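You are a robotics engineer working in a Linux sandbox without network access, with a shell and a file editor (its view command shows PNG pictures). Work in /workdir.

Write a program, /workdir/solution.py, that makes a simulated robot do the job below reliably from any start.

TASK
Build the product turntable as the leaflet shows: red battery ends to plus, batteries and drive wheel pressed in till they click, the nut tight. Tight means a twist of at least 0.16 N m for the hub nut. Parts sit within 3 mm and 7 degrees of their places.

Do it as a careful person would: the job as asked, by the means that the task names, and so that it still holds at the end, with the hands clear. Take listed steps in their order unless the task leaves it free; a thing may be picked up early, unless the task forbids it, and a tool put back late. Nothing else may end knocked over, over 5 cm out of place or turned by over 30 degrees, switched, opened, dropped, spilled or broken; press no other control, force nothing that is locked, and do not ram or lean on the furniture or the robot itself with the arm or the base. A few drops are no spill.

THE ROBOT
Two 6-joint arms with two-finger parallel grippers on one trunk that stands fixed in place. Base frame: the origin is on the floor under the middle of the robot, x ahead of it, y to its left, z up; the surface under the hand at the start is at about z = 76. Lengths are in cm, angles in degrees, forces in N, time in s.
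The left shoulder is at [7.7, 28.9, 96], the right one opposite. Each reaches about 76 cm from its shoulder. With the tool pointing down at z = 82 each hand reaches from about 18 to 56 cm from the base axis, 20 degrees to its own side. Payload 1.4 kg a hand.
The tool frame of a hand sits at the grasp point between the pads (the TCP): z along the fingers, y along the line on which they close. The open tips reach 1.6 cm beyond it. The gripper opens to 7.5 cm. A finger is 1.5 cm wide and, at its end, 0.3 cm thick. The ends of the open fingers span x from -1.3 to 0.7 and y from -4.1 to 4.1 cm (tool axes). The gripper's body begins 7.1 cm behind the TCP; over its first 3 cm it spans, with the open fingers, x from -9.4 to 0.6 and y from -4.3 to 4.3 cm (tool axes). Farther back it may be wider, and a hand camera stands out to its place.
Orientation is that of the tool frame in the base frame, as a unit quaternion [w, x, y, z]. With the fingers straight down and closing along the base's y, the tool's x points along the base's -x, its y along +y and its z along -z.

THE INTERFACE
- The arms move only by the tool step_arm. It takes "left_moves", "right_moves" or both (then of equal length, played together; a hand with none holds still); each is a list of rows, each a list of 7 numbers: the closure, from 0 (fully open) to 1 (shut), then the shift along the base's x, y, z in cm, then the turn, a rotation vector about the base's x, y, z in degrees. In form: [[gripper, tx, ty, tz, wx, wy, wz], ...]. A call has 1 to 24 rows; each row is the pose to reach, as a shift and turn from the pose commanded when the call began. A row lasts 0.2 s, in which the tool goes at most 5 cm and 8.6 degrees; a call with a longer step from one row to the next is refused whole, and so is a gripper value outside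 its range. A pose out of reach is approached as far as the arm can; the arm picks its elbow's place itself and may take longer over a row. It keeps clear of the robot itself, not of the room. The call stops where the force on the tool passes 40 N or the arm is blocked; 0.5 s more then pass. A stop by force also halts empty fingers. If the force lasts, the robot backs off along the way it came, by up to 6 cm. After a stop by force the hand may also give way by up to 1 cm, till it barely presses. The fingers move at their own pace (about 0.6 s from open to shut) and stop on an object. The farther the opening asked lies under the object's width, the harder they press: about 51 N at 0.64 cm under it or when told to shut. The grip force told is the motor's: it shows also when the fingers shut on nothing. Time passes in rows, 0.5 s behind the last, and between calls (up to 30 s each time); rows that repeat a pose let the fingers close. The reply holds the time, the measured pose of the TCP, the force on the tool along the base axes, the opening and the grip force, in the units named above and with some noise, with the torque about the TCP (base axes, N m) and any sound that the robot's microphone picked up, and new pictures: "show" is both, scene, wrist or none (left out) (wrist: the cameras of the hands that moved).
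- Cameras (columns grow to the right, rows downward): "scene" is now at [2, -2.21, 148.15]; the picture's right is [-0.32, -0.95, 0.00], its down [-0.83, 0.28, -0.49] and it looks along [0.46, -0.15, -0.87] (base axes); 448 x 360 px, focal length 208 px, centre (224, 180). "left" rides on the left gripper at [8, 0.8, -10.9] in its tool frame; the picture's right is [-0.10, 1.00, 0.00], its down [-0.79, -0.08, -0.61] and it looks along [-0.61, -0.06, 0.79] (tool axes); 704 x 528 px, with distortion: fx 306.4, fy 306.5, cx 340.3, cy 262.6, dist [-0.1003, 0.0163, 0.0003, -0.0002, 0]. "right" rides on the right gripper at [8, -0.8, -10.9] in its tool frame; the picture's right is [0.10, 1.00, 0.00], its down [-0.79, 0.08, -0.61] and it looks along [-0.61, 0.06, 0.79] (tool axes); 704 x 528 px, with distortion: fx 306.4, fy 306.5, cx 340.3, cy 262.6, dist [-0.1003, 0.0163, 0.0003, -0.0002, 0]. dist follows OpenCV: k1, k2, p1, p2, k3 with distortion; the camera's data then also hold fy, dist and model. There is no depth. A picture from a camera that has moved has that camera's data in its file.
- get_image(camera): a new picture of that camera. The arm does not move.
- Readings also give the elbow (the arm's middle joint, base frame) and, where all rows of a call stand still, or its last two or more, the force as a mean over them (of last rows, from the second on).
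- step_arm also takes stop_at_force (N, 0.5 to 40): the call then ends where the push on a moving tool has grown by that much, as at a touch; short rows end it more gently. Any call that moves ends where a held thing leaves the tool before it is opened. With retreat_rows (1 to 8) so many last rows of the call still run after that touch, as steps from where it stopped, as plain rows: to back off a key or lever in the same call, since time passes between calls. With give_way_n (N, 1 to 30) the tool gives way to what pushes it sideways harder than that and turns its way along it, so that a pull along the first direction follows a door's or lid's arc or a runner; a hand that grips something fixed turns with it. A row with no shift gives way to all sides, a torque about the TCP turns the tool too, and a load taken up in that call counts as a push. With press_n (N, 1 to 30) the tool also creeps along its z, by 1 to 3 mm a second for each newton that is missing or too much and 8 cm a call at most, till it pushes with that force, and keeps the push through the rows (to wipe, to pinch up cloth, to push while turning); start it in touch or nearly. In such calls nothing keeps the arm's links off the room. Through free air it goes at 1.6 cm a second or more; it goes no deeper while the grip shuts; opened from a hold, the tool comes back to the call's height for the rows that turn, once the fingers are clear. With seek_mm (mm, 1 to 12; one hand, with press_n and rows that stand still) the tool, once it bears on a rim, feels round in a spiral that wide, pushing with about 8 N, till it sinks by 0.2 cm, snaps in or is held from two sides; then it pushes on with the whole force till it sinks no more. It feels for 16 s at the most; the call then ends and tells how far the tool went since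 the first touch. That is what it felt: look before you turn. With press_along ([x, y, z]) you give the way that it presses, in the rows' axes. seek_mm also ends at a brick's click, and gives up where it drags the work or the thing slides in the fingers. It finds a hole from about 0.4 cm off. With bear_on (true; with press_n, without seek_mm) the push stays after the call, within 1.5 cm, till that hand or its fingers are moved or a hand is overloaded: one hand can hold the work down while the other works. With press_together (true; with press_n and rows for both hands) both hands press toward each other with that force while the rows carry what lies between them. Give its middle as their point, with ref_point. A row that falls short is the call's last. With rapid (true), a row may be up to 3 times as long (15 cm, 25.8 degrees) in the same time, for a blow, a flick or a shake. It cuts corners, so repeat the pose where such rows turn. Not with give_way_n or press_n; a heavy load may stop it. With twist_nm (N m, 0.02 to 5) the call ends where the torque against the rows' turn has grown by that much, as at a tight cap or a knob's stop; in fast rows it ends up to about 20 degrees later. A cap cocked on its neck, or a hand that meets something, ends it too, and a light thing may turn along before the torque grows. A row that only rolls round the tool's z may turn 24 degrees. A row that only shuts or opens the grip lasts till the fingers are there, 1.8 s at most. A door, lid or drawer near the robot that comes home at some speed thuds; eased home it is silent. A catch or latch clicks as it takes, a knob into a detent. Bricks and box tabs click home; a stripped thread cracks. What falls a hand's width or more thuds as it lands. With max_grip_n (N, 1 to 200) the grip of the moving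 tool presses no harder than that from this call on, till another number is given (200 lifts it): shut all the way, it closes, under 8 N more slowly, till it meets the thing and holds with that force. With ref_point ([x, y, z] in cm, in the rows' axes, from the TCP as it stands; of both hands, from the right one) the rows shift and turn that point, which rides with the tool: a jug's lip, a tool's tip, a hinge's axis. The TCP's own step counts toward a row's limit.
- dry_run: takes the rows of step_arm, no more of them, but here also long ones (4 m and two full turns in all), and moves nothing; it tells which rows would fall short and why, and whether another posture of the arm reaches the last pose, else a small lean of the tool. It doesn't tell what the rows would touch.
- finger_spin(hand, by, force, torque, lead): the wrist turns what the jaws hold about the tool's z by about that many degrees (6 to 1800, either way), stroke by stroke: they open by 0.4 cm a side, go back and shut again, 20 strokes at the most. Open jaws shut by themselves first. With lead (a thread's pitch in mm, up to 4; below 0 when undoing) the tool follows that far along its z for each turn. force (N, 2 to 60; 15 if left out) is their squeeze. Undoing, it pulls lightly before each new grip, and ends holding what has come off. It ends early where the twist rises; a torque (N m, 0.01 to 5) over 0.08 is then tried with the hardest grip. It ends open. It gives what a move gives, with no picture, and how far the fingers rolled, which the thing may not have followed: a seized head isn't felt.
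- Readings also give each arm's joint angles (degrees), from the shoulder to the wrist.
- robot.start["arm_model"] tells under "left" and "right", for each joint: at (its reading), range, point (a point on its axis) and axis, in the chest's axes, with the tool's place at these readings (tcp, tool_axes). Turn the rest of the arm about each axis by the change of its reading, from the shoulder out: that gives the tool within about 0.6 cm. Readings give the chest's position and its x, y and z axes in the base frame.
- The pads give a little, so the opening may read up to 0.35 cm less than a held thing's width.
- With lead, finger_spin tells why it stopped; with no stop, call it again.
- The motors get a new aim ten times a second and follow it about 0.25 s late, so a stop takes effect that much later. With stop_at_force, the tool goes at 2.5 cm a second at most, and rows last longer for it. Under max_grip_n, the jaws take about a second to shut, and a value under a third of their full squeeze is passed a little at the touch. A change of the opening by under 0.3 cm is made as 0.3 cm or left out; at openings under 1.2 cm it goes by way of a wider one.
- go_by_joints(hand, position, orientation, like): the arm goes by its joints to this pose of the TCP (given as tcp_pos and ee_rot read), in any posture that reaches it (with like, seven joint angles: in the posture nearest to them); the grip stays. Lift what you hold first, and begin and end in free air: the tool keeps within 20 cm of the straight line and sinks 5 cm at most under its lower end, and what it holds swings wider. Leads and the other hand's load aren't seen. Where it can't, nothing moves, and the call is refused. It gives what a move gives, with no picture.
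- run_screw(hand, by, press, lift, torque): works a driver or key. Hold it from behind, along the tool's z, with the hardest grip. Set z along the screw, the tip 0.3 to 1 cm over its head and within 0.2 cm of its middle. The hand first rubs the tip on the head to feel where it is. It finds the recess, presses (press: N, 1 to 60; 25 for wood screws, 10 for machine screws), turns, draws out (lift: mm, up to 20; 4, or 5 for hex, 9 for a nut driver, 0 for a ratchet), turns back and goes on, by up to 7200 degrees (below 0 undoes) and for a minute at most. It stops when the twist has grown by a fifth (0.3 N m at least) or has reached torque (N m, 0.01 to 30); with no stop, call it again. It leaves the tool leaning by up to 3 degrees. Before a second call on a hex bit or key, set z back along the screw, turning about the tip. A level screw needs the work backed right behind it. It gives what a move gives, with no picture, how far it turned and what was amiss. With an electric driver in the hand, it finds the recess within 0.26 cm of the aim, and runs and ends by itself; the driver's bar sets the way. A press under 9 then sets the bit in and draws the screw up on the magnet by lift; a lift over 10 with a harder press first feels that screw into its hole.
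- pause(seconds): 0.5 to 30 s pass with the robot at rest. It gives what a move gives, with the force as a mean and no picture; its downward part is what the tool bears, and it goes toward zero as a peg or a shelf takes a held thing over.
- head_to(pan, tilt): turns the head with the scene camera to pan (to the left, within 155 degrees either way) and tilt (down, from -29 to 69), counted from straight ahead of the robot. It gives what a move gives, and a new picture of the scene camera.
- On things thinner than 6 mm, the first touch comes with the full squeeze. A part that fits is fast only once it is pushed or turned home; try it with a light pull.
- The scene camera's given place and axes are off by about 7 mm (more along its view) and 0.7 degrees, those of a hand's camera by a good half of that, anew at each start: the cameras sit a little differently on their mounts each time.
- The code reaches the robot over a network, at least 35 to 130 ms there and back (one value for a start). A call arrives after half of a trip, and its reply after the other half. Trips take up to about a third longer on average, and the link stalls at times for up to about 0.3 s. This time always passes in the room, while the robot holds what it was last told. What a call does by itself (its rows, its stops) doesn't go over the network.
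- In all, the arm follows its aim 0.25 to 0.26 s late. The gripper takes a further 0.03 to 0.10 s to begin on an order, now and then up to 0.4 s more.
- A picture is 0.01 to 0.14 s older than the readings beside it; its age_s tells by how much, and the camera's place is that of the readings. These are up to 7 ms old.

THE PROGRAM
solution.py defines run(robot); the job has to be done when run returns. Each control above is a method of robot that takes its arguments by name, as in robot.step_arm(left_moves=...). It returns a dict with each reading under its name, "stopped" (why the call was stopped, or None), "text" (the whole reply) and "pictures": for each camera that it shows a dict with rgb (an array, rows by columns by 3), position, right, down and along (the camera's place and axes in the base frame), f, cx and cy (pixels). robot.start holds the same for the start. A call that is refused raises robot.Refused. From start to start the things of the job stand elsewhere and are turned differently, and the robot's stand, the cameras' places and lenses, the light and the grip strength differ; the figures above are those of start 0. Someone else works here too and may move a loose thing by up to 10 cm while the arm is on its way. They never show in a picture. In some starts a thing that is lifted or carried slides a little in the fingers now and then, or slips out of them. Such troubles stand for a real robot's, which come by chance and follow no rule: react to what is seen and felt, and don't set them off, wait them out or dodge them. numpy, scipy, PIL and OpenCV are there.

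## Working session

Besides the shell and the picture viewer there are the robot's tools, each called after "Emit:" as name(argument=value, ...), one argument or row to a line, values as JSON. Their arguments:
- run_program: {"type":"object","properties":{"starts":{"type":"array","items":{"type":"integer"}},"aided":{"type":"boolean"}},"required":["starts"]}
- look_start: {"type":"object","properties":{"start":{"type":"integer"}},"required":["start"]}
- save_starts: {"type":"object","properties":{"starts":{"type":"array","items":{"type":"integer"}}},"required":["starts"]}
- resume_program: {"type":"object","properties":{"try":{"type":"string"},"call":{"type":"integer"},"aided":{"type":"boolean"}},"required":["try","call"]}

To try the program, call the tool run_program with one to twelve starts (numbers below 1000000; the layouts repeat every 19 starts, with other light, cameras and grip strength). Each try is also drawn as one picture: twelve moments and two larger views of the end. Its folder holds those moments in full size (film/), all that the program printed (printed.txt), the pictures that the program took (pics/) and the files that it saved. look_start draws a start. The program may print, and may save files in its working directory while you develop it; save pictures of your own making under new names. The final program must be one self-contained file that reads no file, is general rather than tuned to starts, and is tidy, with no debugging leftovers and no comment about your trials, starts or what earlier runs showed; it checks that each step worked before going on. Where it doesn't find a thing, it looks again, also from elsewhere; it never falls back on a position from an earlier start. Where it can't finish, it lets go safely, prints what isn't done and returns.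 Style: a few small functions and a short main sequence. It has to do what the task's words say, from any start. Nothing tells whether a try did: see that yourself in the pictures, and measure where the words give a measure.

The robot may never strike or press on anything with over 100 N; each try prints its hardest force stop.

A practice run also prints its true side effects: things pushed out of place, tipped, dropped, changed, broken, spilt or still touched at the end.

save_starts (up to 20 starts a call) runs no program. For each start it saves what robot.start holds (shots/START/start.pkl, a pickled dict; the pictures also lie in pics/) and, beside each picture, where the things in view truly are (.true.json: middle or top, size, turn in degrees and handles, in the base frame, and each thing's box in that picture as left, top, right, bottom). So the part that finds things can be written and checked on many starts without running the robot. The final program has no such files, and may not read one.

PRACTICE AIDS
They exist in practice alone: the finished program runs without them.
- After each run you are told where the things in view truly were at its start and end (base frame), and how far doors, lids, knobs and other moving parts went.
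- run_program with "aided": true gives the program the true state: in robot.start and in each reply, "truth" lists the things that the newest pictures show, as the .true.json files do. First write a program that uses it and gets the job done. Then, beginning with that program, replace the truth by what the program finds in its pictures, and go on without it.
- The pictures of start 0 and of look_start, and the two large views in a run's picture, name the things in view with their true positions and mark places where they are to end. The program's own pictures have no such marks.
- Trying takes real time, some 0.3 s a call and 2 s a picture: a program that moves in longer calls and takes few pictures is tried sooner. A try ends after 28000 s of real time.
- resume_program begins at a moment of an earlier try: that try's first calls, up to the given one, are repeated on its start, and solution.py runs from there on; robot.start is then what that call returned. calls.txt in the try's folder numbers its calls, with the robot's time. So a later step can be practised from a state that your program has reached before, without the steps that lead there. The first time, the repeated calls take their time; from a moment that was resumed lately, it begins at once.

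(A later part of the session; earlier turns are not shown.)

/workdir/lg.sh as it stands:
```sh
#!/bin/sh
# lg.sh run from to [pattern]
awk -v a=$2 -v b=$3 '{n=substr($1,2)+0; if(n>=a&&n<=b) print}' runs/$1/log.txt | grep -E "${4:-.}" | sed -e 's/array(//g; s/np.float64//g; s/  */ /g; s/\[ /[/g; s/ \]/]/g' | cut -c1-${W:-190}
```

```bash
cd /workdir && cat src/f_arm.py src/b_view.py
```

```text
# ---------------------------------------------------------------- moving an arm

# A joint's command has to lead it by so many times the way that it is to go, and by so many degrees at the most.
DRAG, FRICTION = np.array([0.7, 2.5, 0.7, 0.8, 2, 0.9]), np.array([0.22, 0.85, 0.55, 0.45, 0.42, 0.33])
STIFFNESS = np.array([1.4, 1.4, 1.4, 0.18, 0.2, 0.18])  # N m for each degree of lead
HELD_UP = 0.8  # a tool that stays so many cm short of its aim has met something
FREE_AIR = LEVEL + 11
PLATFORM_FRONT, PLATFORM_TOP = 17.6, 86.6  # what the arms stand on
NOTHING = np.zeros((0, 3))
LEANS = sorted(range(-50, 51), key=abs)


class Trouble(Exception):
    """A step did not work."""


class Arm:
    """One arm. Its poses are true ones: what the motors read, corrected by the arm's calibration."""

    def __init__(self, robot, side):
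        self.robot, self.side, self.chain = robot, side, Chain(robot.start, side)
        self.sign = 1 if side == "left" else -1
        self.errors, self.gains = np.zeros(9), np.ones(3)
        self.closure, self.load, self.other, self.seen, self.heard, self.aim_known = 0.0, NOTHING, None, [], "", True
        self.columns = np.vstack([ring(r, z, 2) + self.chain.foot * [1, y, 0] for r, y in ((6.5, 1), (9, -1)) for z in range(86, 112, 2)]
                                 + [[PLATFORM_FRONT - 0.5, y, PLATFORM_TOP - 0.5] for y in range(-45, 46, 2)])
        self.note(robot.start)
        self.aim = self.chain.inverse(self.read)
        self.mount = inv(self.read) @ View(robot.start["pictures"][side]).T

    def note(self, reply):
        w, *xyz = reply[self.side + "_ee_rot"]
        self.read = pose(reply[self.side + "_tcp_pos"], Rotation.from_quat([*xyz, w]).as_matrix())
        self.force, self.moment, self.width = (np.array(reply[self.side + name]) for name in ("_ft_force", "_moment", "_width"))
        self.reply = reply

    def true(self, q, errors=None):
        errors = self.errors if errors is None else errors
        return moved(self.chain.forward(q + errors[:6]), errors[6:])

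    def joints(self, T):
        return self.chain.inverse(moved(T, -self.errors[6:])) - self.errors[:6]

    @property
    def q(self):
        return self.chain.inverse(self.read)

    @property
    def pose(self):
        return self.true(self.q)

    def step(self, path, **options):
        """One call that leads the command through these joint angles."""
        start, poses = self.chain.forward(self.aim), [self.chain.forward(q) for q in path]
        rows = [[self.closure, *(T - start)[:3, 3].tolist(), *rotvec(T @ inv(start)).tolist()] for T in poses]
        try:
            reply = self.robot.step_arm(**{self.side + "_moves": rows}, **options)
        except self.robot.Refused as refusal:
            raise Trouble(f"a move of the {self.side} arm was refused: {refusal}") from None
        self.note(reply)
        self.aim, self.heard = path[-1], self.heard + str(reply.get("heard") or "")
        if reply["stopped"] or "out of reach" in reply["text"]:
            for arm in (self, self.other):
                arm.note(reply)
                arm.aim, arm.aim_known = arm.q, False
            raise Trouble(f"the {self.side} arm didn't finish a move: {reply['stopped'] or 'out of reach'}")

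    def renew_aim(self):
        """A move that is cut short leaves the command somewhere near the tool. Put it where the tool is."""
        aim, (position, orientation, like) = self.q, (self.reply[self.side + name] for name in ("_tcp_pos", "_ee_rot", "_joint angles"))
        with suppress(self.robot.Refused):
            self.note(self.robot.go_by_joints(hand=self.side, position=position, orientation=orientation, like=like))
            self.aim, self.aim_known = aim, True

    def follow(self, stops, pace):
        """Lead the command through these joint angles at no more than pace cm a row."""
        path = [self.aim]
        for q in stops:
            count = 1
            while True:
                part = np.linspace(path[-1], q, count + 1)
                poses = [self.chain.forward(p) for p in part]
                size = max(max(norm(g[:3]) / pace, norm(g[3:]) / 8) for g in map(gap, poses, poses[1:]))
                if size <= 1:
                    break
                count = max(count + 1, int(count * size))
            path += list(part[1:])
        for first in range(1, len(path), 24):
            self.step(path[first:first + 24])

    def within_limits(self, T):
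        """Joint angles that bring the tool to T, leaning as little as the joints' limits allow."""
        across = unit(np.cross(Z, T[:3, 3] - self.chain.foot))
        q = self.joints(np.array([pose(T[:3, 3], rot(across * lean) @ T[:3, :3]) for lean in LEANS]))
        pitches = np.minimum(q - self.chain.limits[:, 0], self.chain.limits[:, 1] - q)[:, 1:4].min(1)
        return q[np.minimum(pitches, 3).argmax()].clip(*(self.chain.limits + [3, -3]).T)

    def glide(self, poses, pace=0.7, lead=0):
        """Go through these poses, each joint's command leading by its friction. In touch, the soft arm presses
        with 3 to 10 N for each cm that a pose lies beyond it."""
        q, goals, path = self.q, [self.within_limits(T) for T in poses], []
        slack = self.aim - lead - q
        slack = np.where(slack * (goals[0] - q) > 0, slack.clip(-FRICTION, FRICTION), 0) * 0.6
        for goal in goals:
            slack, q = np.clip(slack + DRAG * (goal - q), -FRICTION, FRICTION), goal
            path.append(q + slack + lead)
        self.follow(path, pace)

    def straight(self, goal):
        """Go to a pose along a straight line."""
        start = self.pose
        step = gap(start, goal)
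        self.glide([nudged(start, step * share) for share in np.linspace(0, 1, 2 + int(norm(step[:3]) / 0.6))[1:]])

    def settle(self, T, tolerance):
        """Come to rest at T. The joints stick, so it takes a few goes."""
        lead = np.zeros(6)
        for attempt in range(7):
            miss = (self.pose - T)[:3, 3]
            if norm(miss * [1, 1, 0.5]) < tolerance * (1 + attempt / 5) and norm(gap(self.pose, T)[3:]) < 1.5:
                break
            if attempt > 3 and norm(miss) > HELD_UP:
                raise Trouble(f"the {self.side} arm doesn't get to its aim")
            lead += (attempt > 1) * 0.3 * (self.within_limits(T) - self.q).clip(-FRICTION, FRICTION)
            self.glide([T], lead=lead)
        log('settled', attempt, (self.pose - T)[:3, 3])

    def sink(self, goal, height, lowest):
        """Go down toward a goal from a height over it until the tool is held up."""
        while height > lowest and (self.pose - goal)[2, 3] - height < HELD_UP:
            height -= 0.5
            self.glide([moved(goal, Z * height)])
            log('sink', round(height, 2), (self.pose - goal)[:3, 3], self.force)

    def press_till_click(self, point, most):
        """Press straight down at a point of the load, harder and harder."""
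        q, held = self.within_limits(moved(self.pose, -Z * 0.3)), apply(inv(self.pose), point)
        levers = np.array([apply(self.true(q) - self.true(q + step), held)[2] for step in np.eye(6)]) / np.radians(100)
        for force in range(8, most + 1, 4):
            if "snap" not in self.heard:
                self.follow([q + force * levers / STIFFNESS + FRICTION * np.tanh(levers / 0.03)], 0.7)
                log('press', force, self.force, self.moment, gap(self.true(q), self.pose), self.heard)
        self.relax()
        return "snap" in self.heard

    def relax(self):
        self.follow([self.q], 0.7)

    def set_opening(self, width, **options):
        self.closure = closure_for(width)
        self.step([self.aim] * 2, **options)

    def lift_needed(self, T):
        return max(0, FREE_AIR - apply(T, np.vstack([gripper_corners(self.width), self.load]))[:, 2].min())

    def cleared(self, T):
        """T raised into the free air and moved off the arm's own column."""
        out = unit((T[:3, 3] - self.chain.foot) * [1, 1, 0])
        return moved(T, Z * self.lift_needed(T) + out * max(0, 9 - ((apply(T, gripper_corners(OPEN)) - self.chain.foot) @ out).min()))

    def travel(self, goal, opening=None):
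        """Go to a pose by way of the free air above the work."""
        start = self.pose
        rise, fall = ([moved(T, Z * z) for z in np.linspace(0, self.lift_needed(T), 1 + int(np.ceil(self.lift_needed(T) / 2.5)))] for T in (start, goal))
        across = [self.true(q) for q in np.linspace(self.within_limits(rise[-1]), self.within_limits(fall[-1]), 2 + int(norm(gap(start, goal)) / 25))]
        if len(rise) > 1 and (not self.aim_known or (opening or 0) > self.width + 1):
            self.glide(rise[1:], pace=3)
            rise = []
        if not self.aim_known:
            self.renew_aim()
        self.closure = self.closure if opening is None else closure_for(opening)
        self.glide(rise[1:] + [self.cleared(T) for T in across[1:-1]] + fall[::-1], pace=3)

    def park(self):
        goal = pose([26, 45 * self.sign, 98], DOWN)
        if norm((self.pose - goal)[:3, 3]) > 4:
            self.travel(goal)

    def look(self):
        view = View(self.robot.get_image(camera=self.side)["pictures"][self.side], self.gains)
        view.arm, view.q, view.width = self, self.q, self.width
        return self.place_view(view)

    def place_view(self, view):
        """Give a view of this hand's camera its calibrated pose, and mask the gripper in it."""
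        tool = self.true(view.q)
        view.T, view.hidden[:] = tool @ self.mount, 0
        for side in (1, -1):
            for piece in ([FINGER_OUTSIDE[:6], FINGER_INSIDE[:4]], [FINGER_OUTSIDE[5:], FINGER_INSIDE[3:], FINGER_ROOT[1:]]):
                view.hide(apply(tool, finger_points(np.vstack(piece), view.width, side)))
        view.hide(apply(tool, block_corners(np.array([[-9.5, -6, -9], [1, 6, -5.4]]))))
        return view

    def costs(self, poses, obstacles, floor, width, opening, lift=0, least_room=4):
        """How awkward each pose is for this arm: leaning, near a joint's limit, or close to things. Infinite where it can't be taken."""
        lean = angle(poses[:, :3, 2], -Z)
        room = self.chain.room(self.joints(np.array([poses, moved(poses, Z * lift), moved(poses, -poses[:, :3, 2] * min(lift, 3))]))).min(0)
        cost = np.where((lean < 64) & (room > least_room), (lean / 30) ** 2 + (np.maximum(14 - room, 0) / 8) ** 2, np.inf)
        usable = np.flatnonzero(np.isfinite(cost))
        if len(usable):
            R, p = poses[usable, :3, :3], poses[usable, :3, 3]
            corners = gripper_corners(opening)
            x, _, z = np.moveaxis(R @ corners.T + p[:, :, None], 1, 0)
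            tips, body = z[:, corners[:, 2] > 0].min(1) - floor + 0.25, (z[:, corners[:, 2] < 0].min(1) - LEVEL - 0.3) * 0.4
            clearance = np.minimum(np.minimum(tips, body), np.maximum(x - PLATFORM_FRONT, z - PLATFORM_TOP).min(1))
            for points, span in ((obstacles, opening), (self.columns, OPEN)):
                near = points[norm(points - p.mean(0), axis=1) < 19 + norm(p - p.mean(0), axis=1).max()]
                local = ((near - p[:, None]) @ R).astype(np.float32)
                clearance = np.minimum(gripper_distance(local, width, span).min(1, initial=9), clearance)
            cost[usable] += np.where(clearance > -0.15, (np.maximum(0.55 - clearance, 0) / 0.2) ** 2, np.inf)
        return cost

    def vantage(self, target, wish, distance, obstacles, floor):
        """The cost and pose of the best place from which the camera sees a target over the fingertips, looking about along wish."""
        turns = np.array([rot(Z * yaw) @ rot(Y * pitch) @ DOWN for yaw in range(-180, 180, 12) for pitch in (12, 0, -10, -20, -30, -40)])
        sight, reaches = turns @ unit([-0.36, 0, 1]), np.array([1, 1.2, 1.45, 1.75, 2.1])
        poses = np.array([pose(target - s * distance * r - R @ self.mount[:3, 3], R) for r in reaches for R, s in zip(turns, sight)])
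        cost = self.costs(poses, obstacles + Z * 1.5, floor, OPEN, OPEN) + np.add.outer(8 * (reaches - 1), (angle(sight, wish) / 15) ** 2).ravel()
        return cost.min(), poses[cost.argmin()]


# ---------------------------------------------------------------- pictures and edge fitting

# A colour is the RGB direction in which a face stands out from what lies around it.
LIGHT, DARK, ANY = np.full(3, 0.33), np.full(3, -0.33), np.zeros(3)
WHITE, RED, YELLOW, GOLD, TEAL = np.array([[-0.1, 0.3, 0.6], [0.7, -0.6, -0.1], [0.3, 0.4, -0.7], [0.5, 0.15, -0.7], [-0.7, 0.2, 0.5]])


class View:
    """One picture with its lens and the camera's pose T."""

    def __init__(self, picture, gains=1.0):
        self.rgb = picture["rgb"]
        self.smooth = cv2.GaussianBlur((self.rgb * gains).astype(np.float32), (0, 0), 0.6)
        axes = np.array([picture["right"], picture["down"], picture["along"]]).T
        self.T = pose(picture["position"], Rotation.from_matrix(axes).as_matrix())
        self.f = np.array([picture["f"], picture.get("fy", picture["f"])])
        self.centre = np.array([picture["cx"], picture["cy"]])
        self.k = picture.get("dist", (0.0, 0.0))
        self.hidden = np.zeros(self.rgb.shape[:2], np.uint8)

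    def _bulge(self, xy):
        r2 = np.minimum((xy ** 2).sum(-1, keepdims=True), 4.0)
        return 1 + self.k[0] * r2 + self.k[1] * r2 ** 2

    def pixels(self, in_camera):
        xy = in_camera[..., :2] / np.maximum(in_camera[..., 2:], 0.2)
        return xy * self._bulge(xy) * self.f + self.centre

    def project(self, points):
        return self.pixels(apply(inv(self.T), points))

    def rays(self, uv):
        xy = bent = (np.asarray(uv, float) - self.centre) / self.f
        for _ in range(8):
            xy = bent / self._bulge(xy)
        return unit(np.concatenate([xy, np.ones_like(xy[..., :1])], -1)) @ self.T[:3, :3].T

    def at_height(self, uv, z):
        ray, eye = self.rays(uv), self.T[:3, 3]
        return eye + ray * (z - eye[2]) / np.minimum(ray[..., 2:], -1e-3)

    def shows(self, uv, border=4):
        height, width = self.hidden.shape
        u, v = np.clip(np.rint(np.moveaxis(uv, -1, 0)), -1, 9999).astype(int)
        inside = (u >= border) & (u < width - border) & (v >= border) & (v < height - border)
        return inside & (self.hidden[v.clip(0, height - 1), u.clip(0, width - 1)] == 0)

    def sample(self, uv, image=None):
        image = self.smooth if image is None else image
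        flat = np.asarray(uv, np.float32).reshape(-1, 2)
        grid = np.resize(flat, (len(flat) // 512 + 1, 512, 2))
        values = cv2.remap(image, grid, None, cv2.INTER_LINEAR, borderMode=cv2.BORDER_REPLICATE)
        return values.reshape(-1, *image.shape[2:])[:len(flat)].reshape(*np.shape(uv)[:-1], *image.shape[2:])

    def hide(self, points, margin=3):
        hull = cv2.convexHull(np.rint(self.project(points).clip(-3000, 3000)).astype(np.int32))
        cv2.fillConvexPoly(self.hidden, hull, 1)
        cv2.polylines(self.hidden, [hull], True, 1, 2 * margin + 1)


def edge(points, tangent, inward, contrast):
    """Edge samples as rows of: point, tangent, way into the face, the face's colour against its outside."""
    return np.hstack(np.broadcast_arrays(np.atleast_2d(points), tangent, inward, contrast)).astype(float)


def line_edge(a, b, inward, contrast, step=0.2):
    a, b = np.asarray(a, float), np.asarray(b, float)
    count = max(1, round(norm(b - a) / step) - 1)
    return edge(np.linspace(a, b, count + 2)[1:-1], unit(b - a), inward, contrast)


def circle_edge(centre, radius, contrast, step=0.25):
    turn = np.linspace(0, 2 * np.pi, max(12, int(2 * np.pi * radius / step)), endpoint=False)
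    out = np.c_[np.cos(turn), np.sin(turn), 0 * turn]
    return edge(centre + radius * out, np.cross(Z, out), -out, contrast)


def rectangle_edge(x0, x1, y0, y1, z, contrast):
    return np.vstack([line_edge([x0, y0, z], [x1, y0, z], Y, contrast), line_edge([x0, y1, z], [x1, y1, z], -Y, contrast),
                      line_edge([x0, y0, z], [x0, y1, z], X, contrast), line_edge([x1, y0, z], [x1, y1, z], -X, contrast)])


def placed(T, edges):
    R = T[:3, :3].T
    return np.hstack([apply(T, edges[:, :3]), edges[:, 3:6] @ R, edges[:, 6:9] @ R, edges[:, 9:]])


def box(x0, x1, y0, y1, z0, z1, T=np.eye(4)):
    """A solid as (pose of its middle, half sizes, whether it is round about its z)."""
    low, high = np.array([x0, y0, z0]), np.array([x1, y1, z1])
    return T @ pose((low + high) / 2), abs(high - low) / 2, False


def drum(radius, z0, z1, T=np.eye(4)):
    return T @ pose(Z * (z0 + z1) / 2), np.array([radius, radius, (z1 - z0) / 2]), True


def solids_at(T, solids):
    return [(T @ S, half, is_round) for S, half, is_round in solids]


def occluded(points, eye, solids):
    """Which points the solids hide from the eye."""
    result = np.zeros(len(points), bool)
    for T, half, is_round in solids:
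        start = (points - T[:3, 3]) @ T[:3, :3]
        way = unit((eye - points) @ T[:3, :3]) + 1e-9
        ends = np.sort([(-half - start) / way, (half - start) / way], axis=0)
        near, far = ends[0].max(1), ends[1].min(1)
        if is_round:
            a, b = (way[:, :2] ** 2).sum(1), (way * start)[:, :2].sum(1)
            root = np.sqrt(np.maximum(b * b - a * ((start[:, :2] ** 2).sum(1) - half[0] ** 2), 0))
            near, far = np.maximum(near, (-b - root) / a), np.minimum(far, (-b + root) / a)
        result |= far > np.maximum(near, 0) + 0.1
    return result


def in_picture(view, T, edges):
    """Pixels of the edge samples, their inward normals, and which of them can be seen."""
    edges = placed(inv(view.T) @ T, edges)
    uv = view.pixels(edges[:, :3])
    tangent = unit(view.pixels(edges[:, :3] + 0.01 * edges[:, 3:6]) - uv)
    normal = tangent[:, ::-1] * [1, -1]
    normal *= np.sign(((view.pixels(edges[:, :3] + 0.01 * edges[:, 6:9]) - uv) * normal).sum(1))[:, None]
    return uv, normal, view.shows(uv) & (edges[:, 2] > 2)


def edge_response(view, uv, normal, contrast, offsets):
    """How strongly each sample's edge shows at each offset along its normal."""
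    spots = uv[:, None] + np.r_[offsets[0] - 1, offsets[0] - 0.5, offsets, offsets[-1] + 0.5, offsets[-1] + 1][:, None] * normal[:, None]
    side = (normal[:, ::-1] * [1, -1])[:, None]
    profile = sum(view.sample(spots + k * side) for k in (-1.2, 0, 1.2)) / 3
    rise = profile[:, 4:] - profile[:, :-4]
    return np.where(contrast.any(1)[:, None], (rise * contrast[:, None]).sum(2), norm(rise, axis=2) / 1.73)


def match_edges(view, T, edges, reach):
    """For the samples that show: their points, the pixels found, the normals and a weight."""
    uv, normal, seen = in_picture(view, T, edges)
    uv, normal, edges = uv[seen], normal[seen], edges[seen]
    offsets = np.arange(-reach, reach + 0.25, 0.5)
    response = edge_response(view, uv, normal, edges[:, 9:], offsets)
    before, here, after = response[:, :-2], response[:, 1:-1], response[:, 2:]
    peaks = np.where((here >= before) & (here > after) & (here > 3), here, 0)
    pick = np.arange(len(uv)), (np.sqrt(peaks) * np.exp(-0.5 * (offsets[1:-1] / reach) ** 2)).argmax(1)
    curve = np.minimum(before[pick] - 2 * here[pick] + after[pick], -1e-6)
    shift = offsets[1:-1][pick[1]] + np.clip(0.25 * (before[pick] - after[pick]) / curve, -0.5, 0.5)
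    return edges[:, :3], uv + shift[:, None] * normal, normal, peaks[pick] / (peaks[pick] + 10)


def fit_pose(views, model, T, slack, reaches=(6, 4, 3, 2, 2), prior=None):
    """Fit a model's edges to the pictures. slack: how far each part of the pose may leave the prior.
    Returns the pose and the share of the visible edge samples that lie on a clear edge of the picture."""
    prior, slack = T if prior is None else prior, np.asarray(slack, float)
    for reach in reaches:
        found = [(v, *match_edges(v, T, model(apply(inv(T), v.T[:3, 3])), reach)) for v in views]
        weight = np.concatenate([f[4] for f in found])
        if len(weight) < 8:
            return T, 0.0

        def misfit(T):
            return np.concatenate([((v.project(apply(T, p)) - uv) * n).sum(1) for v, p, uv, n, _ in found])

        for _ in range(3):
            error = misfit(T)
            J = np.array([misfit(nudged(T, s)) - error for s in np.eye(6) * 0.01]).T / 0.01
            w = weight / (1 + (error / (0.25 * reach)) ** 2)
            step = np.linalg.solve(J.T * w @ J + np.diag(slack ** -2), gap(T, prior) / slack ** 2 - J.T @ (w * error))
            T = nudged(T, step)
    return T, float(np.mean(np.exp(-(misfit(T) / 1.1) ** 4) * np.minimum(weight / 0.55, 1) ** 2))


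def best_shift(view, T, edges, reach):
    """The shift of the whole outline in the picture that lays it best on the picture's edges, and its score."""
    uv, normal, seen = in_picture(view, T, edges)
    keep = np.flatnonzero(seen)[::max(1, seen.sum() // 250)]
    if len(keep) < 8:
        return np.zeros(2), 0.0
    steps = np.arange(-reach, reach + 1, 2.0)
    shifts = np.stack(np.meshgrid(steps, steps), -1).reshape(-1, 1, 2)
    rise = view.sample(uv[keep] + shifts + 1.5 * normal[keep]) - view.sample(uv[keep] + shifts - 1.5 * normal[keep])
    contrast = edges[keep, 9:]
    response = np.where(contrast.any(1), (rise * contrast).sum(2), norm(rise, axis=2) / 1.73)
    score = (np.tanh(response / 25) * view.shows(uv[keep] + shifts)).mean(1)
    return shifts[score.argmax(), 0], score.max()


def slid(view, T, shift):
    """T turned about the camera so that it appears shifted by so many pixels."""
    eye, uv = view.T[:3, 3], view.project(T[:3, 3])
    return pose(eye, swing(view.rays(uv), view.rays(uv + shift))) @ pose(-eye) @ T
```

```bash
cd /workdir && cat src/a_geom.py src/c_chain.py src/c_gripper.py src/g_calibrate.py; echo ------; cat dev.py; echo -----; cat resume_ex.py; echo ----; cat in1.py; echo ---; cat nutset.py
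```

```text
from collections import namedtuple
from contextlib import suppress
from copy import copy

import cv2
import numpy as np
from numpy.linalg import inv, norm
from scipy.optimize import least_squares
from scipy.spatial import cKDTree
from scipy.spatial.transform import Rotation

X, Y, Z = np.eye(3)
LEVEL = 76.8  # about the height on which the parts lie
RANDOM = np.random.default_rng(0)


# ---------------------------------------------------------------- geometry

def unit(v):
    v = np.asarray(v, float)
    return v / (norm(v, axis=-1, keepdims=True) + 1e-12)


def dot(a, b):
    return (a * b).sum(-1)


def rot(degrees):
    return cv2.Rodrigues(np.radians(np.asarray(degrees, float)))[0]


def rotvec(R):
    return np.degrees(Rotation.from_matrix(R[:3, :3]).as_rotvec())


def pose(p=(0, 0, 0), R=np.eye(3)):
    T = np.eye(4)
    T[:3, :3], T[:3, 3] = R, p
    return T


def apply(T, points):
    return np.asarray(points, float) @ T[:3, :3].T + T[:3, 3]


def moved(T, shift):
    T = T.copy()
    T[..., :3, 3] += shift
    return T


def turned(degrees):
    return pose(R=rot(degrees))


def nudged(T, step):
    """T shifted by step[:3] and turned by step[3:] in its own axes."""
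    return T @ pose(step[:3], rot(step[3:]))


def gap(A, B):
    """The step that nudges A onto B."""
    D = inv(A) @ B
    return np.r_[D[:3, 3], rotvec(D)]


def angle(a, b):
    return np.degrees(np.arccos(np.clip(dot(unit(a), unit(b)), -1, 1)))


def swing(a, b):
    """The smallest rotation that takes direction a to direction b."""
    axis = np.cross(a, b)
    if norm(axis) < 1e-9:
        axis = np.cross(a, [0.6, 0.64, 0.48])
    return rot(unit(axis) * angle(a, b))


def along(p, axis):
    """A pose at p whose z is the given axis."""
    return pose(p, swing(Z, unit(axis)))


def heading(degrees):
    return rot(Z * degrees)[:, 0]


def ring(radius, z, step):
    turn = np.linspace(0, 2 * np.pi, max(10, min(160, int(2 * np.pi * radius / step))), endpoint=False)
    return np.c_[radius * np.cos(turn), radius * np.sin(turn), z + 0 * turn]


# ---------------------------------------------------------------- the arms

JOINTS = [0, 1, 3, 4, 5, 6]


class Chain:
    """Forward and inverse kinematics of one arm: a turn, three parallel pitches, a wrist yaw and a roll."""

    def __init__(self, start, side):
        model, chest = start["arm_model"][side], np.array(start["chest position"])
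        self.rest, self.limits = np.array(model["at"])[JOINTS], np.array(model["range"])[JOINTS]
        self.points, self.axes = np.array(model["point"])[JOINTS] + chest, unit(np.array(model["axis"])[JOINTS])
        self.tool = pose(model["tcp"] + chest, Rotation.from_matrix(np.array(model["tool_axes"]).T).as_matrix())
        self.foot = self.points[0]
        wrist = self.points[5] + self.axes[5] * ((self.points[4] - self.points[5]) @ self.axes[5])
        self.wrist_in_tool = apply(inv(self.tool), wrist)
        self.axes_in_tool = self.axes @ self.tool[:3, :3]
        out = np.cross(self.axes[1], Z)
        self.bearing = np.arctan2(out[1], out[0])
        self.links = np.diff([0] + [p[2] + 1j * ((p - self.foot) @ out) for p in (*self.points[1:4], wrist)])
        self.yaw_axis = self.axes[4, 2] + 1j * (self.axes[4] @ out)
        self.limits[2, 0] = max(self.limits[2, 0], self.rest[2] - np.degrees(np.angle(self.links[2] / self.links[1])) + 14)
        self.hand = np.sign(self.axes[4] @ np.cross(self.axes[1], self.axes[5]))

    def forward(self, q):
        T = np.eye(4)
        for point, axis, turn in zip(self.points, self.axes, q - self.rest):
            R = rot(axis * turn)
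            T = T @ pose(point - R @ point, R)
        return T @ self.tool

    def inverse(self, T):
        """Joint angles for one tool pose or a stack of them; the elbow is stretched where a pose is out of reach."""
        R = T[..., :3, :3]
        wrist = R @ self.wrist_in_tool + T[..., :3, 3] - self.foot * [1, 1, 0]
        out, roll_axis, carried = unit(wrist * [1, 1, 0]), R @ self.axes_in_tool[5], R @ self.axes_in_tool[4]
        across = np.cross(Z, out)
        yaw_axis = self.hand * unit(np.cross(across, roll_axis))
        pitch = np.angle((yaw_axis[..., 2] + 1j * dot(yaw_axis, out)) / self.yaw_axis)
        shoulder, upper, fore, hand = self.links
        span = wrist[..., 2] + 1j * dot(wrist, out) - hand * np.exp(1j * pitch) - shoulder
        cosine = (abs(span) ** 2 - abs(upper) ** 2 - abs(fore) ** 2) / (2 * abs(upper * fore))
        elbow = np.arccos(np.clip(cosine, -1, 1)) - np.angle(fore / upper)
        lift = np.angle(span / (upper + fore * np.exp(1j * elbow)))
        turn = np.angle((out[..., 0] + 1j * out[..., 1]) * np.exp(-1j * self.bearing)) * self.axes[0, 2]
        yaw = -self.hand * (np.arcsin(dot(roll_axis, across)) - np.arcsin(self.axes[5] @ self.axes[1]))
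        roll = np.arctan2(dot(np.cross(yaw_axis, carried), roll_axis), dot(yaw_axis, carried))
        return (self.rest + np.degrees(np.stack([turn, lift, elbow, pitch - lift - elbow, yaw, roll], -1)) + 180) % 360 - 180

    def room(self, q):
        """How many degrees these joint angles stay off the limits."""
        return np.minimum(q - self.limits[:, 0], self.limits[:, 1] - q).min(-1)


# ---------------------------------------------------------------- the gripper

DOWN = np.diag([-1.0, 1.0, -1.0])
TIP, TIP_HALF, OPEN = 1.85, 0.76, 7.5
# A finger's outline as its camera sees it, in tool axes, with y counted from the finger's inner face.
FINGER_OUTSIDE = np.array([[0.68, 0.045, 1.6], [0.68, 0.26, 1.6], [0.72, 0.36, 0.9], [0.71, 0.52, 0], [0.7, 0.61, -0.5], [0.73, 0.73, -1.2],
                           [0.73, 1.16, -2.2], [0.73, 1.58, -3.2]])
FINGER_INSIDE = np.array([[-0.81, 0.045, 1.6], [-1.44, 0.045, 1], [-2.27, 0.065, 0], [-3.34, 0.145, -1.2], [-4.43, 0.215, -2.4]])
FINGER_ROOT = np.array([[-0.81, 0.2, 1.6], [0.73, 2.4, -5.4], [0.73, 0, -5.4], [-9, 0, -5.4], [-9, 2, -5.4]])
HAND_BLOCKS = np.array([[[-9.5, -4.8, -22], [1.5, 4.8, -5.6]], [[0, -2.2, -14], [10.2, 2.2, -10.7]]])


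def closure_for(width):
    return float(np.clip(1 - width / OPEN, 0, 1))


def finger_points(points, width, side):
    return (points + Y * width / 2) * [1, side, 1]


def block_corners(block):
    return np.array(np.meshgrid(*block.T)).reshape(3, -1).T


def finger_edges(width):
    found = []
    for side in (1, -1):
        outside, inside = (finger_points(p, width, side) for p in (FINGER_OUTSIDE, FINGER_INSIDE))
        found.append(line_edge(*outside[:2], -Z, DARK, 0.05))
        found += [line_edge(a, b, -side * Y, DARK) for a, b in zip(outside[1:], outside[2:])]
        found += [line_edge(a, b, side * Y, DARK) for a, b in zip(inside, inside[1:])]
    return np.vstack(found)


def finger_solids(width):
    return [box(*span, side * (width / 2 - 0.03), side * (width / 2 + 0.5), -3, tip) for side in (1, -1) for *span, tip in ((-0.85, 0.75, 1.65), (-2.4, -0.85, 0.8))]


def gripper_corners(width):
    finger = np.vstack([[[x, y, TIP] for x in (TIP_HALF, -TIP_HALF) for y in (0, 0.25)], FINGER_OUTSIDE[-1:], FINGER_ROOT[1:]])
    return np.vstack([finger_points(finger, width, side) for side in (1, -1)] + [block_corners(b) for b in HAND_BLOCKS])


def gripper_distance(points, width, opening):
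    """About how far points in tool axes lie outside the hand while it closes from the opening to the width."""
    x, y, up = points[..., 0], abs(points[..., 1]), TIP - points[..., 2]
    outer = opening / 2 + np.interp(up, [0, 2.8, 7], [0.2, 0.66, 2.4])
    outside = np.stack([np.maximum(width / 2 - y, y - outer), np.maximum(x - TIP_HALF, -0.74 * (x + TIP_HALF + 0.92 * up)), np.maximum(-up, up - 9)])
    distance = norm(np.maximum(outside, 0), axis=0) + np.minimum(outside.max(0), 0)
    for low, high in HAND_BLOCKS:
        distance = np.minimum(distance, np.maximum(low - points, points - high).max(-1) - 0.5)
    return distance


# ---------------------------------------------------------------- calibration

ERROR_SPREAD = np.array([1, 1, 1, 3, 1.5, 3, 0.15, 0.15, 0.15])
SIGHTING_SPREAD = np.array([0.08, 0.08, 0.08, 0.25, 0.25, 0.25])


def calibrate_camera(arm, views):
    """Find where the camera truly sits from the open fingers in its pictures."""
    outline = finger_edges(OPEN)
    for view in views:
        view.T, view.hidden[:] = arm.mount, 0
    distances = [pose(unit(arm.mount[:3, 3]) * nearer) for nearer in np.linspace(-1.8, 1.8, 9)]
    guesses = [pose(T[:3, 3]) for view in views[:3] for T in ranked(view, lambda eye: outline, distances, 1.3)[:2]]
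    T, quality = best_of(fit_pose(views, lambda eye: outline, T, [0.5] * 3 + [0.02] * 3, (8, 6, 4, 3, 2)) for T in guesses)
    if quality < 0.55:
        raise Trouble(f"the {arm.side} camera doesn't make out its fingers")
    arm.mount = inv(T) @ arm.mount


def calibrate_joints(arms):
    """Find the joints' offsets with which all that the arms have seen shows one level base. Returns that base's pose."""
    arms = [arm for arm in arms if arm.seen]
    q, T = arms[0].seen[0]
    first = arms[0].true(q) @ T
    first = pose([*first[:2, 3], LEVEL], rot(Z * np.degrees(np.arctan2(first[1, 0], first[0, 0]))))

    def base(x):
        return nudged(first, [*x[:3], 0, 0, x[3]])

    def misfit(x):
        errors = x[4:].reshape(-1, 9)
        misses = [gap(base(x), arm.true(q, e) @ T) for arm, e in zip(arms, errors) for q, T in arm.seen]
        return np.r_[(misses / SIGHTING_SPREAD).ravel(), (errors / ERROR_SPREAD).ravel(), x[2] / 0.15]

    x = least_squares(misfit, np.r_[np.zeros(4), *(arm.errors for arm in arms)], loss="soft_l1", f_scale=2, max_nfev=30).x
    for arm, errors in zip(arms, x[4:].reshape(-1, 9)):
        arm.errors = errors
    return base(x)


def calibrate(arm, views, product, centre):
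    """Calibrate an arm, its camera's place and its colours from views of the base."""
    calibrate_camera(arm, views)
    arm.seen, colours = [], {}
    for view in views + views:
        arm.place_view(view)
        if view not in colours:
            T, quality = (search_base(view, product, centre, 18) if product.pose is None
                          else find_base(view, product, [product.pose], 2 if arm.seen else 5))
            if quality > 0.6:
                arm.seen.append((view.q, inv(arm.true(view.q)) @ T))
                uv = view.project(apply(T, np.vstack([ring(r, 1.5, 0.3) for r in np.arange(1, 7.6, 0.5)])))
                colours[view] = view.sample(uv[view.shows(uv)]).mean(0)
                product.pose = calibrate_joints([arm.other, arm])
    misses = [norm(gap(product.pose, arm.true(q) @ T)[:3]) for q, T in arm.seen]
    log('calibrated', arm.side, arm.errors, np.array(misses))
    if len(misses) < 2 or np.median(misses) > 0.5:
        raise Trouble(f"the {arm.side} camera doesn't see the base well enough")
    gains = 60 / np.median(list(colours.values()), axis=0)
    arm.gains = arm.gains * gains
    for view in views:
        view.smooth *= gains.astype(np.float32)
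------


# ================================================================ development only
import pickle, time, builtins, os
np.set_printoptions(suppress=True,precision=2,linewidth=200)
REPLAY=os.environ.get('REPLAY')
LOG=None if REPLAY else open('log.txt','w')
SPY=[]
def log(*a): builtins.print(f'[{SPY[0].n if SPY else 0}]',*a,file=LOG,flush=True)
TRUTH={}
def _strip(o):
    o=dict(o)
    if o.get('pictures'): o['pictures']={k:{a:b for a,b in p.items() if a!='rgb'} for k,p in o['pictures'].items()}
    return o
QUIET=('time_s','left joints','right joints','stops so far','left_','right_','chest','head pan','picture','Picture','truth')
class Halt(BaseException): pass
class Spy:
    def __init__(s,r):
        s.r=r; s.n=0; s.start=r.start; s.Refused=r.Refused; s.take(r.start); SPY[:]=[s]
        s.f=None if REPLAY else open('calls.pkl','wb')
        s.save('start',{},r.start)
    def save(s,k,a,o):
        if s.f: pickle.dump((k,a,_strip(o)),s.f); s.f.flush()
    def take(s,o):
        if o.get('truth'):
            for n in {t['name'] for t in o['truth']}: TRUTH[n]=[t for t in o['truth'] if t['name']==n]
    def __getattr__(s,k):
        def f(**a):
            if not REPLAY and (os.path.exists('/workdir/STOP') or os.path.exists('STOP')): raise Halt()
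            try: o=getattr(s.r,k)(**a)
            except s.Refused as e:
                s.save(k,a,{'refused':str(e)}); log('REFUSED',k,e); raise
            s.n+=1; s.take(o); s.save(k,a,o)
            extra=[l for l in o.get('text','').split('\n') if l.strip() and not l.startswith(QUIET)]
            if (o.get('stopped') or extra) and k!='get_image': log('>>',k,o.get('stopped'),' / '.join(extra)[:400])
            return o
        return f
_look=Arm.look
def look(self):
    v=_look(self); v.n=self.robot.n; v.side=self.side; v.gains=self.gains; REPLAY and VIEWS.append(v); return v
Arm.look=look
VIEWS=[]

def save_state(b,tag):
    arms=[{k:v for k,v in a.__dict__.items() if k not in('robot','other','reply')} for a in b.arms]
    names={id(k.shape):i for i,k in enumerate(PARTS)}
    for a in arms: a['chain']=a['chain'].__dict__
    if not REPLAY: pickle.dump(dict(arms=arms,board=b.board,ribs=b.ribs,base=b.product.pose,fitted=[(names[id(s)],T) for s,T in b.product.fitted],loose=[(names[id(p.shape)],p.pose) for p in b.loose]),open(f'state_{tag}.pkl','wb'))
    log('STATE',tag,'call',b.robot.n,'cpu %.0f'%time.process_time(),'wall %.0f'%(time.time()-T0))
T0=time.time()
def load_state(robot,path):
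    d=pickle.load(open(path,'rb')); b=Bench.__new__(Bench); b.robot=robot; b.product=Product(); b.board=d.get('board'); b.ribs=d.get('ribs',NOTHING)
    b.arms=[Arm.__new__(Arm) for _ in range(2)]
    for a,o,s in zip(b.arms,b.arms[::-1],d['arms']):
        c=Chain.__new__(Chain); c.__dict__.update(s['chain']); a.aim_known=True; a.__dict__.update(s); a.chain=c; a.robot=robot; a.other=o; a.columns=np.vstack([ring(r, z, 2) + a.chain.foot * [1, y, 0] for r, y in ((6.5, 1), (9, -1)) for z in range(86, 112, 2)]+ [[PLATFORM_FRONT - 0.5, y, PLATFORM_TOP - 0.5] for y in range(-45, 46, 2)])
    b.product.pose=d['base']; b.product.fitted=[(PARTS[i].shape,T) for i,T in d['fitted']]; b.loose=[]
    for i,T in d['loose']: b.loose.append(Part(PARTS[i])); b.loose[-1].pose=T
    return b
def rel_truth(name):
    if 'turntable base' not in TRUTH: return ''
    B=TRUTH['turntable base'][0]; R=rot(Z*B['yaw'])
    return [(R.T@(np.array(t['centre'])-B['centre'])+Z*3.9,t.get('tilt'))+((round((t['yaw']-B['yaw'])%180),) if name=='roller' and t.get('yaw') is not None else ()) for t in TRUTH.get(name,[]) if norm(np.array(t['centre'])[:2]-B['centre'][:2])<9]
def tr(*names,near=None): return [(t['centre'],t['yaw'],t['tilt']) for n in names for t in TRUTH.get(n,[]) if near is None or norm(t['centre']-near)<4]
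def print(*a): builtins.print(*a); log('PRINT',*a)
_fit_next,_tighten,_run=fit_next,tighten,run
def fit_next(bench,seat):
    save_state(bench,len(bench.product.fitted)); return _fit_next(bench,seat)
def tighten(bench,seat):
    save_state(bench,'nut'); return _tighten(bench,seat)
def run(robot):
    try: _run(Spy(robot))
    except Halt: log('HALTED')
    except Exception:
        import traceback; log(traceback.format_exc()); raise
-----
def resume_state(robot, run, tag, call):
    import re
    d='/workdir/runs/'+run; b=load_state(robot,f'{d}/state_{tag}.pkl')
    first=int(re.findall(rf'STATE {tag} call (\d+)',open(d+'/log.txt').read())[0]); rec=[]
    with open(d+'/calls.pkl','rb') as f:
        while len(rec)<=call:
            r=pickle.load(f)
            if 'refused' not in r[2]: rec.append(r)
    for k,a,o in rec[first+1:call+1]:
        for arm in b.arms:
            if arm.side+'_tcp_pos' in o: arm.note(o)
            if arm.side+'_moves' in a:
                row=a[arm.side+'_moves'][-1]; T=arm.chain.forward(arm.aim)
                arm.aim=arm.chain.inverse(pose(T[:3,3]+row[1:4],rot(row[4:])@T[:3,:3])); arm.closure=row[0]
            if o.get('stopped'): arm.aim=arm.q
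    return b
def go_on(bench,first):
    try:
        for seat in SEATS[first:]:
            fit_next(bench,seat)
            if seat.kind is NUTS: tighten(bench,seat)
        print('The turntable is built.')
    except Trouble as t: print('Stopped:',t)
    for arm in bench.arms: free_hand(arm)
----
"""in1.py kind runglob... : redo the inspections of a kind with the current source and compare the axis with the truth"""
from dv import *
import re
S=source(); Z=S.Z; LAST=[]; S.log=lambda *a:LAST.append(a)
name=sys.argv[1]; kind=next(k for k in S.PARTS if k.name==name); ims=[]
def views_at(d,calls):
    rec=records(d); b=S.load_state(None,d+'/state_0.pkl'); out={}
    for i,(k,a,o) in enumerate(rec):
        if 'left_tcp_pos' in o:
            last=o
        if i in calls and k=='get_image':
            for arm in b.arms: arm.note(last)
            arm=b.arms[a['camera']=='right']; v=view_of(S,o,arm.side,arm.gains)
            v.q,v.width,v.arm=arm.q,arm.width,arm; arm.place_view(v); v.i=i; v.truth=o.get('truth',[]); out[i]=v
    return out
lo,hi=map(int,os.environ.get('CALLS','0,99999').split(','))
for d in sorted(sum((glob.glob(f'runs/{g}') for g in sys.argv[2:]),[])):
    if not os.path.exists(d+'/state_0.pkl'): continue
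    groups=[]; cur=[]
    for l in open(d+'/log.txt'):
        m=re.match(r'\[(\d+)\] (inspect|fused) (.*)',l)
        if not m: continue
        if m[2]=='inspect': cur.append((int(m[1]),m[3].startswith(name)))
        else:
            p=re.match(r'\[([^\]]*)\] \[([^\]]*)\] ([\d.]+)',m[3])
            if cur and cur[0][1] and p and lo<=cur[0][0]<=hi: groups.append(([c for c,_ in cur],np.array(p[1].split(),float),np.array(p[2].split(),float),p[3]))
            cur=[]
    V=views_at(d,{c for g in groups[:int(os.environ.get('N',9))] for c in g[0]})
    for calls,target,axis,q0 in groups[:int(os.environ.get('N',9))]:
        views=[V[c] for c in calls]; seen=[]; level=target[2]-kind.shape.resting_height(axis)
        tt=[t for v in views for t in v.truth if t['name']==name and S.norm(np.array(t['centre'])[:2]-target[:2])<4]
        for v in views:
            found=[s for s in S.sightings(v,kind,target,5+kind.shape.radius,level,8) if S.off_ray(s,target)<2.5]
            seen+=sorted(found,key=lambda s:S.off_ray(s,target)/5-s.quality)[:1]
        T,q=S.fused(seen,views,kind.shape) if seen else (None,0)
        tilt=None if T is None else round(float(S.angle(T[:3,2],Z)))
        tt=tt[0]['tilt'] if tt else None
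        print(d[5:],calls,'true',tt,'was %.0f'%S.angle(axis,Z),q0,'now',tilt,'%.2f'%q,'z %.2f>%.2f'%(target[2],0 if T is None else T[2,3]),[(round(float(S.angle(s.T[:3,2],Z))),round(s.quality,2)) for s in seen],'***' if tt is not None and (tilt is None or abs(tilt-tt)>8) else '',LAST[-1][1] if os.environ.get("R") and LAST else "",flush=True)
        if os.environ.get('DRAW'):
            for s in seen: ims.append(draw(S,s.view,s.T,kind.shape.edges(S.apply(S.inv(s.T),s.view.T[:3,3])),sc=float(os.environ['DRAW']),half=165/float(os.environ['DRAW'])))
if ims: tile(ims[:16],min(4,len(ims)))
---
from dv import *
def nut_views(S,run,state='8',least=20,far=24):
    d='runs/'+run; rec=records(d); b=S.load_state(None,f'{d}/state_{state}.pkl'); out=[]; first=None
    for i,(k,a,o) in enumerate(rec):
        if 'left_tcp_pos' in o: last=o
        for t in o.get('truth') or []:
            if t['name']=='turntable base' and i<380: B=t
        t=[t for t in o.get('truth') or [] if t['name']=='hub nut']
        if k=='get_image' and a['camera']!='scene' and t and t[0]['tilt']>least:
            for arm in b.arms: arm.note(last)
            arm=b.arms[a['camera']=='right']
            A=b.product.pose@S.inv(S.pose([*B['centre'][:2],76.8],S.rot(S.Z*B['yaw']))); c=S.apply(A,t[0]['centre'])
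            if S.norm((arm.pose@arm.mount)[:3,3]-c)>far: continue
            v=view_of(S,o,arm.side,arm.gains); v.q,v.width,v.arm=arm.q,arm.width,arm; arm.place_view(v); v.i=i; v.t=t[0]; v.c=c; v.run=run; out.append(v)
    return b,out
def crop(v,sc=2,half=48):
    c=v.project(v.c); M=np.array([[sc,0,-(c[0]-half)*sc],[0,sc,-(c[1]-half)*sc]],float)
    im=cv2.warpAffine(v.rgb[...,::-1].copy(),M,(2*half*sc,)*2,flags=cv2.INTER_CUBIC)
    cv2.putText(im,f"{v.i} t{v.t['tilt']}",(2,14),0,.5,(0,255,255)); return im
if __name__=='__main__':
    S=source(); ims=[]
    for run in sys.argv[1:]:
        b,V=nut_views(S,run); print(run,[(v.i,v.t['tilt']) for v in V])
        ims+=[crop(v,3,40) for v in V if v.t['tilt']<170 or v.i<470][:18]
    tile(ims,6)
```

```bash
cd /workdir && W=220 ./lg.sh 053_start177 390 450 | grep -v -E 'settled' | head -90
```

```text
[391] hold 0.83 [-0.02 0.01 0.07 -0. -0. -0.] [-0.03 0.01 1.14]
[393] hold 0.91 [-0.02 0.01 0.02 -0. -0. -0.] [-0.01 0.02 1.11]
[393] base 0.87 [0.07 0.07 0.1 0.12 0.14 0.12]
[396] hold 0.88 [-0.03 -0. 0.03 -0. -0. -0.] [-0. 0.01 1.11]
[396] base 0.89 [-0.2 0.11 -0.09 -0.2 0.13 -0.14]
[396] miss [-0.04 -0.29 -0.36] [-0.39 0.15 0.12] [([-0.03, -0.4 , 8.7]), 2)]
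[401] sink 0.77 [-0.03 0.03 0.35] [-4.7 3.6 -0.5]
[402] sink 0.27 [-0. 0.03 0.14] [-3.6 3.7 0.7]
[403] sink -0.23 [-0.01 -0.07 0.16] [5.2 -5.6 5.3]
[404] sink -0.73 [-0.03 -0.04 0.04] [0.5 0.1 5.1]
[405] sink -1.23 [0. -0.05 0.01] [1.8 -3.6 8.3]
[406] hold 0.76 [-0. 0. 0.07 -0. -0. -0.] [-0.02 0.01 1.07]
[406] base 0.86 [0.12 -0.1 -0.2 -0.14 -0.11 0.14]
[406] peck 0 hub nut aim [-0.02 0.03] at [-0.06 0.09 0.23] chance 0.47 err [-0.02 0.09 0.12] ray [0.18 -0.54 -0.82] [([0., 0., 8.]), 0)]
[409] hold 0.86 [-0.02 -0. -0.02 0. -0. -0.] [-0.04 0. 1.14]
[409] base 0.87 [-0.02 -0.35 0.24 0.05 0.86 -0.11]
[409] miss [-0.46 -0.12 -1.22] [-0.6 1.23 0.22] [([0.1 , -0.01, 8.]), 1)]
[413] PRINT Trying again: the left arm doesn't get to its aim.
[415] sink 1.0 [-0.15 0.04 0.82] [3.2 -0.2 -0.9]
[416] sink 0.5 [-0.2 -0.05 0.41] [4.4 -0.8 3.8]
[417] sink 0.0 [-0.2 0.02 0.34] [-2.3 0.8 3.7]
[418] sink -0.5 [-0.21 0.1 0.35] [-0.6 -0.5 4.8]
[424] base 0.78 [-9.64 7.5 -0.2 -0.01 1.01 11.07]
[427] inspect hub nut [([57.31, 25.84, 77.66]), [0.02, 0.02, 1.]), 0.83), ([57.31, 25.84, 77.67]), [0.01, 0.02, 1.]), 0.83)]
[429] inspect hub nut [([57.28, 25.89, 77.55]), [0.01, -0. , 1.]), 0.74), ([57.3 , 25.9 , 77.53]), [0.01, -0. , 1.]), 0.75)]
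[429] readings [(2, (9.5)), (178, (6.2)), (2, (9.4)), (178, (6.1))]
[429] fused [57.3 25.85 77.56] [0.01 0. 1.] 0.79 [([58.1, 24.6, 77.5], -30.0, 0)]
[429] plan hub nut to 0 left grip 4 take 1.0 end 0.7 total 1.8 direct 1.8 [51.38 9.03 84.89] [0.01 -0.03 1.]
[431] see_part 0.73 [-0.01 0.11 -0.11] 0.0
[433] see_part 0.74 [-0.04 0.02 -0.08] 0.1
[436] at part [0.05 -0.13 -0.02 -0.01 0.44 -0.29] [-2.1 -0.2 0.7]
[437] width 2.77 2.95
[439] hold 0.68 [-0.06 -0.01 -0.05 -0. -0. -0.] [0.14 -0.01 1.51]
[440] >> step_arm stopped in row 7 (left hand): the held thing left the tool; the commanded pose is now the measured one heard: thud / stopped in row 7 (left hand): the held thing left the tool; the commanded pose is now
[440] PRINT Trying again: the left arm didn't finish a move: stopped in row 7 (left hand): the held thing left the tool; the commanded pose is now the measured one.
[446] base 0.83 [0.12 -0.03 0.02 -0.08 -0.52 -0.18]
[448] inspect hub nut []
```

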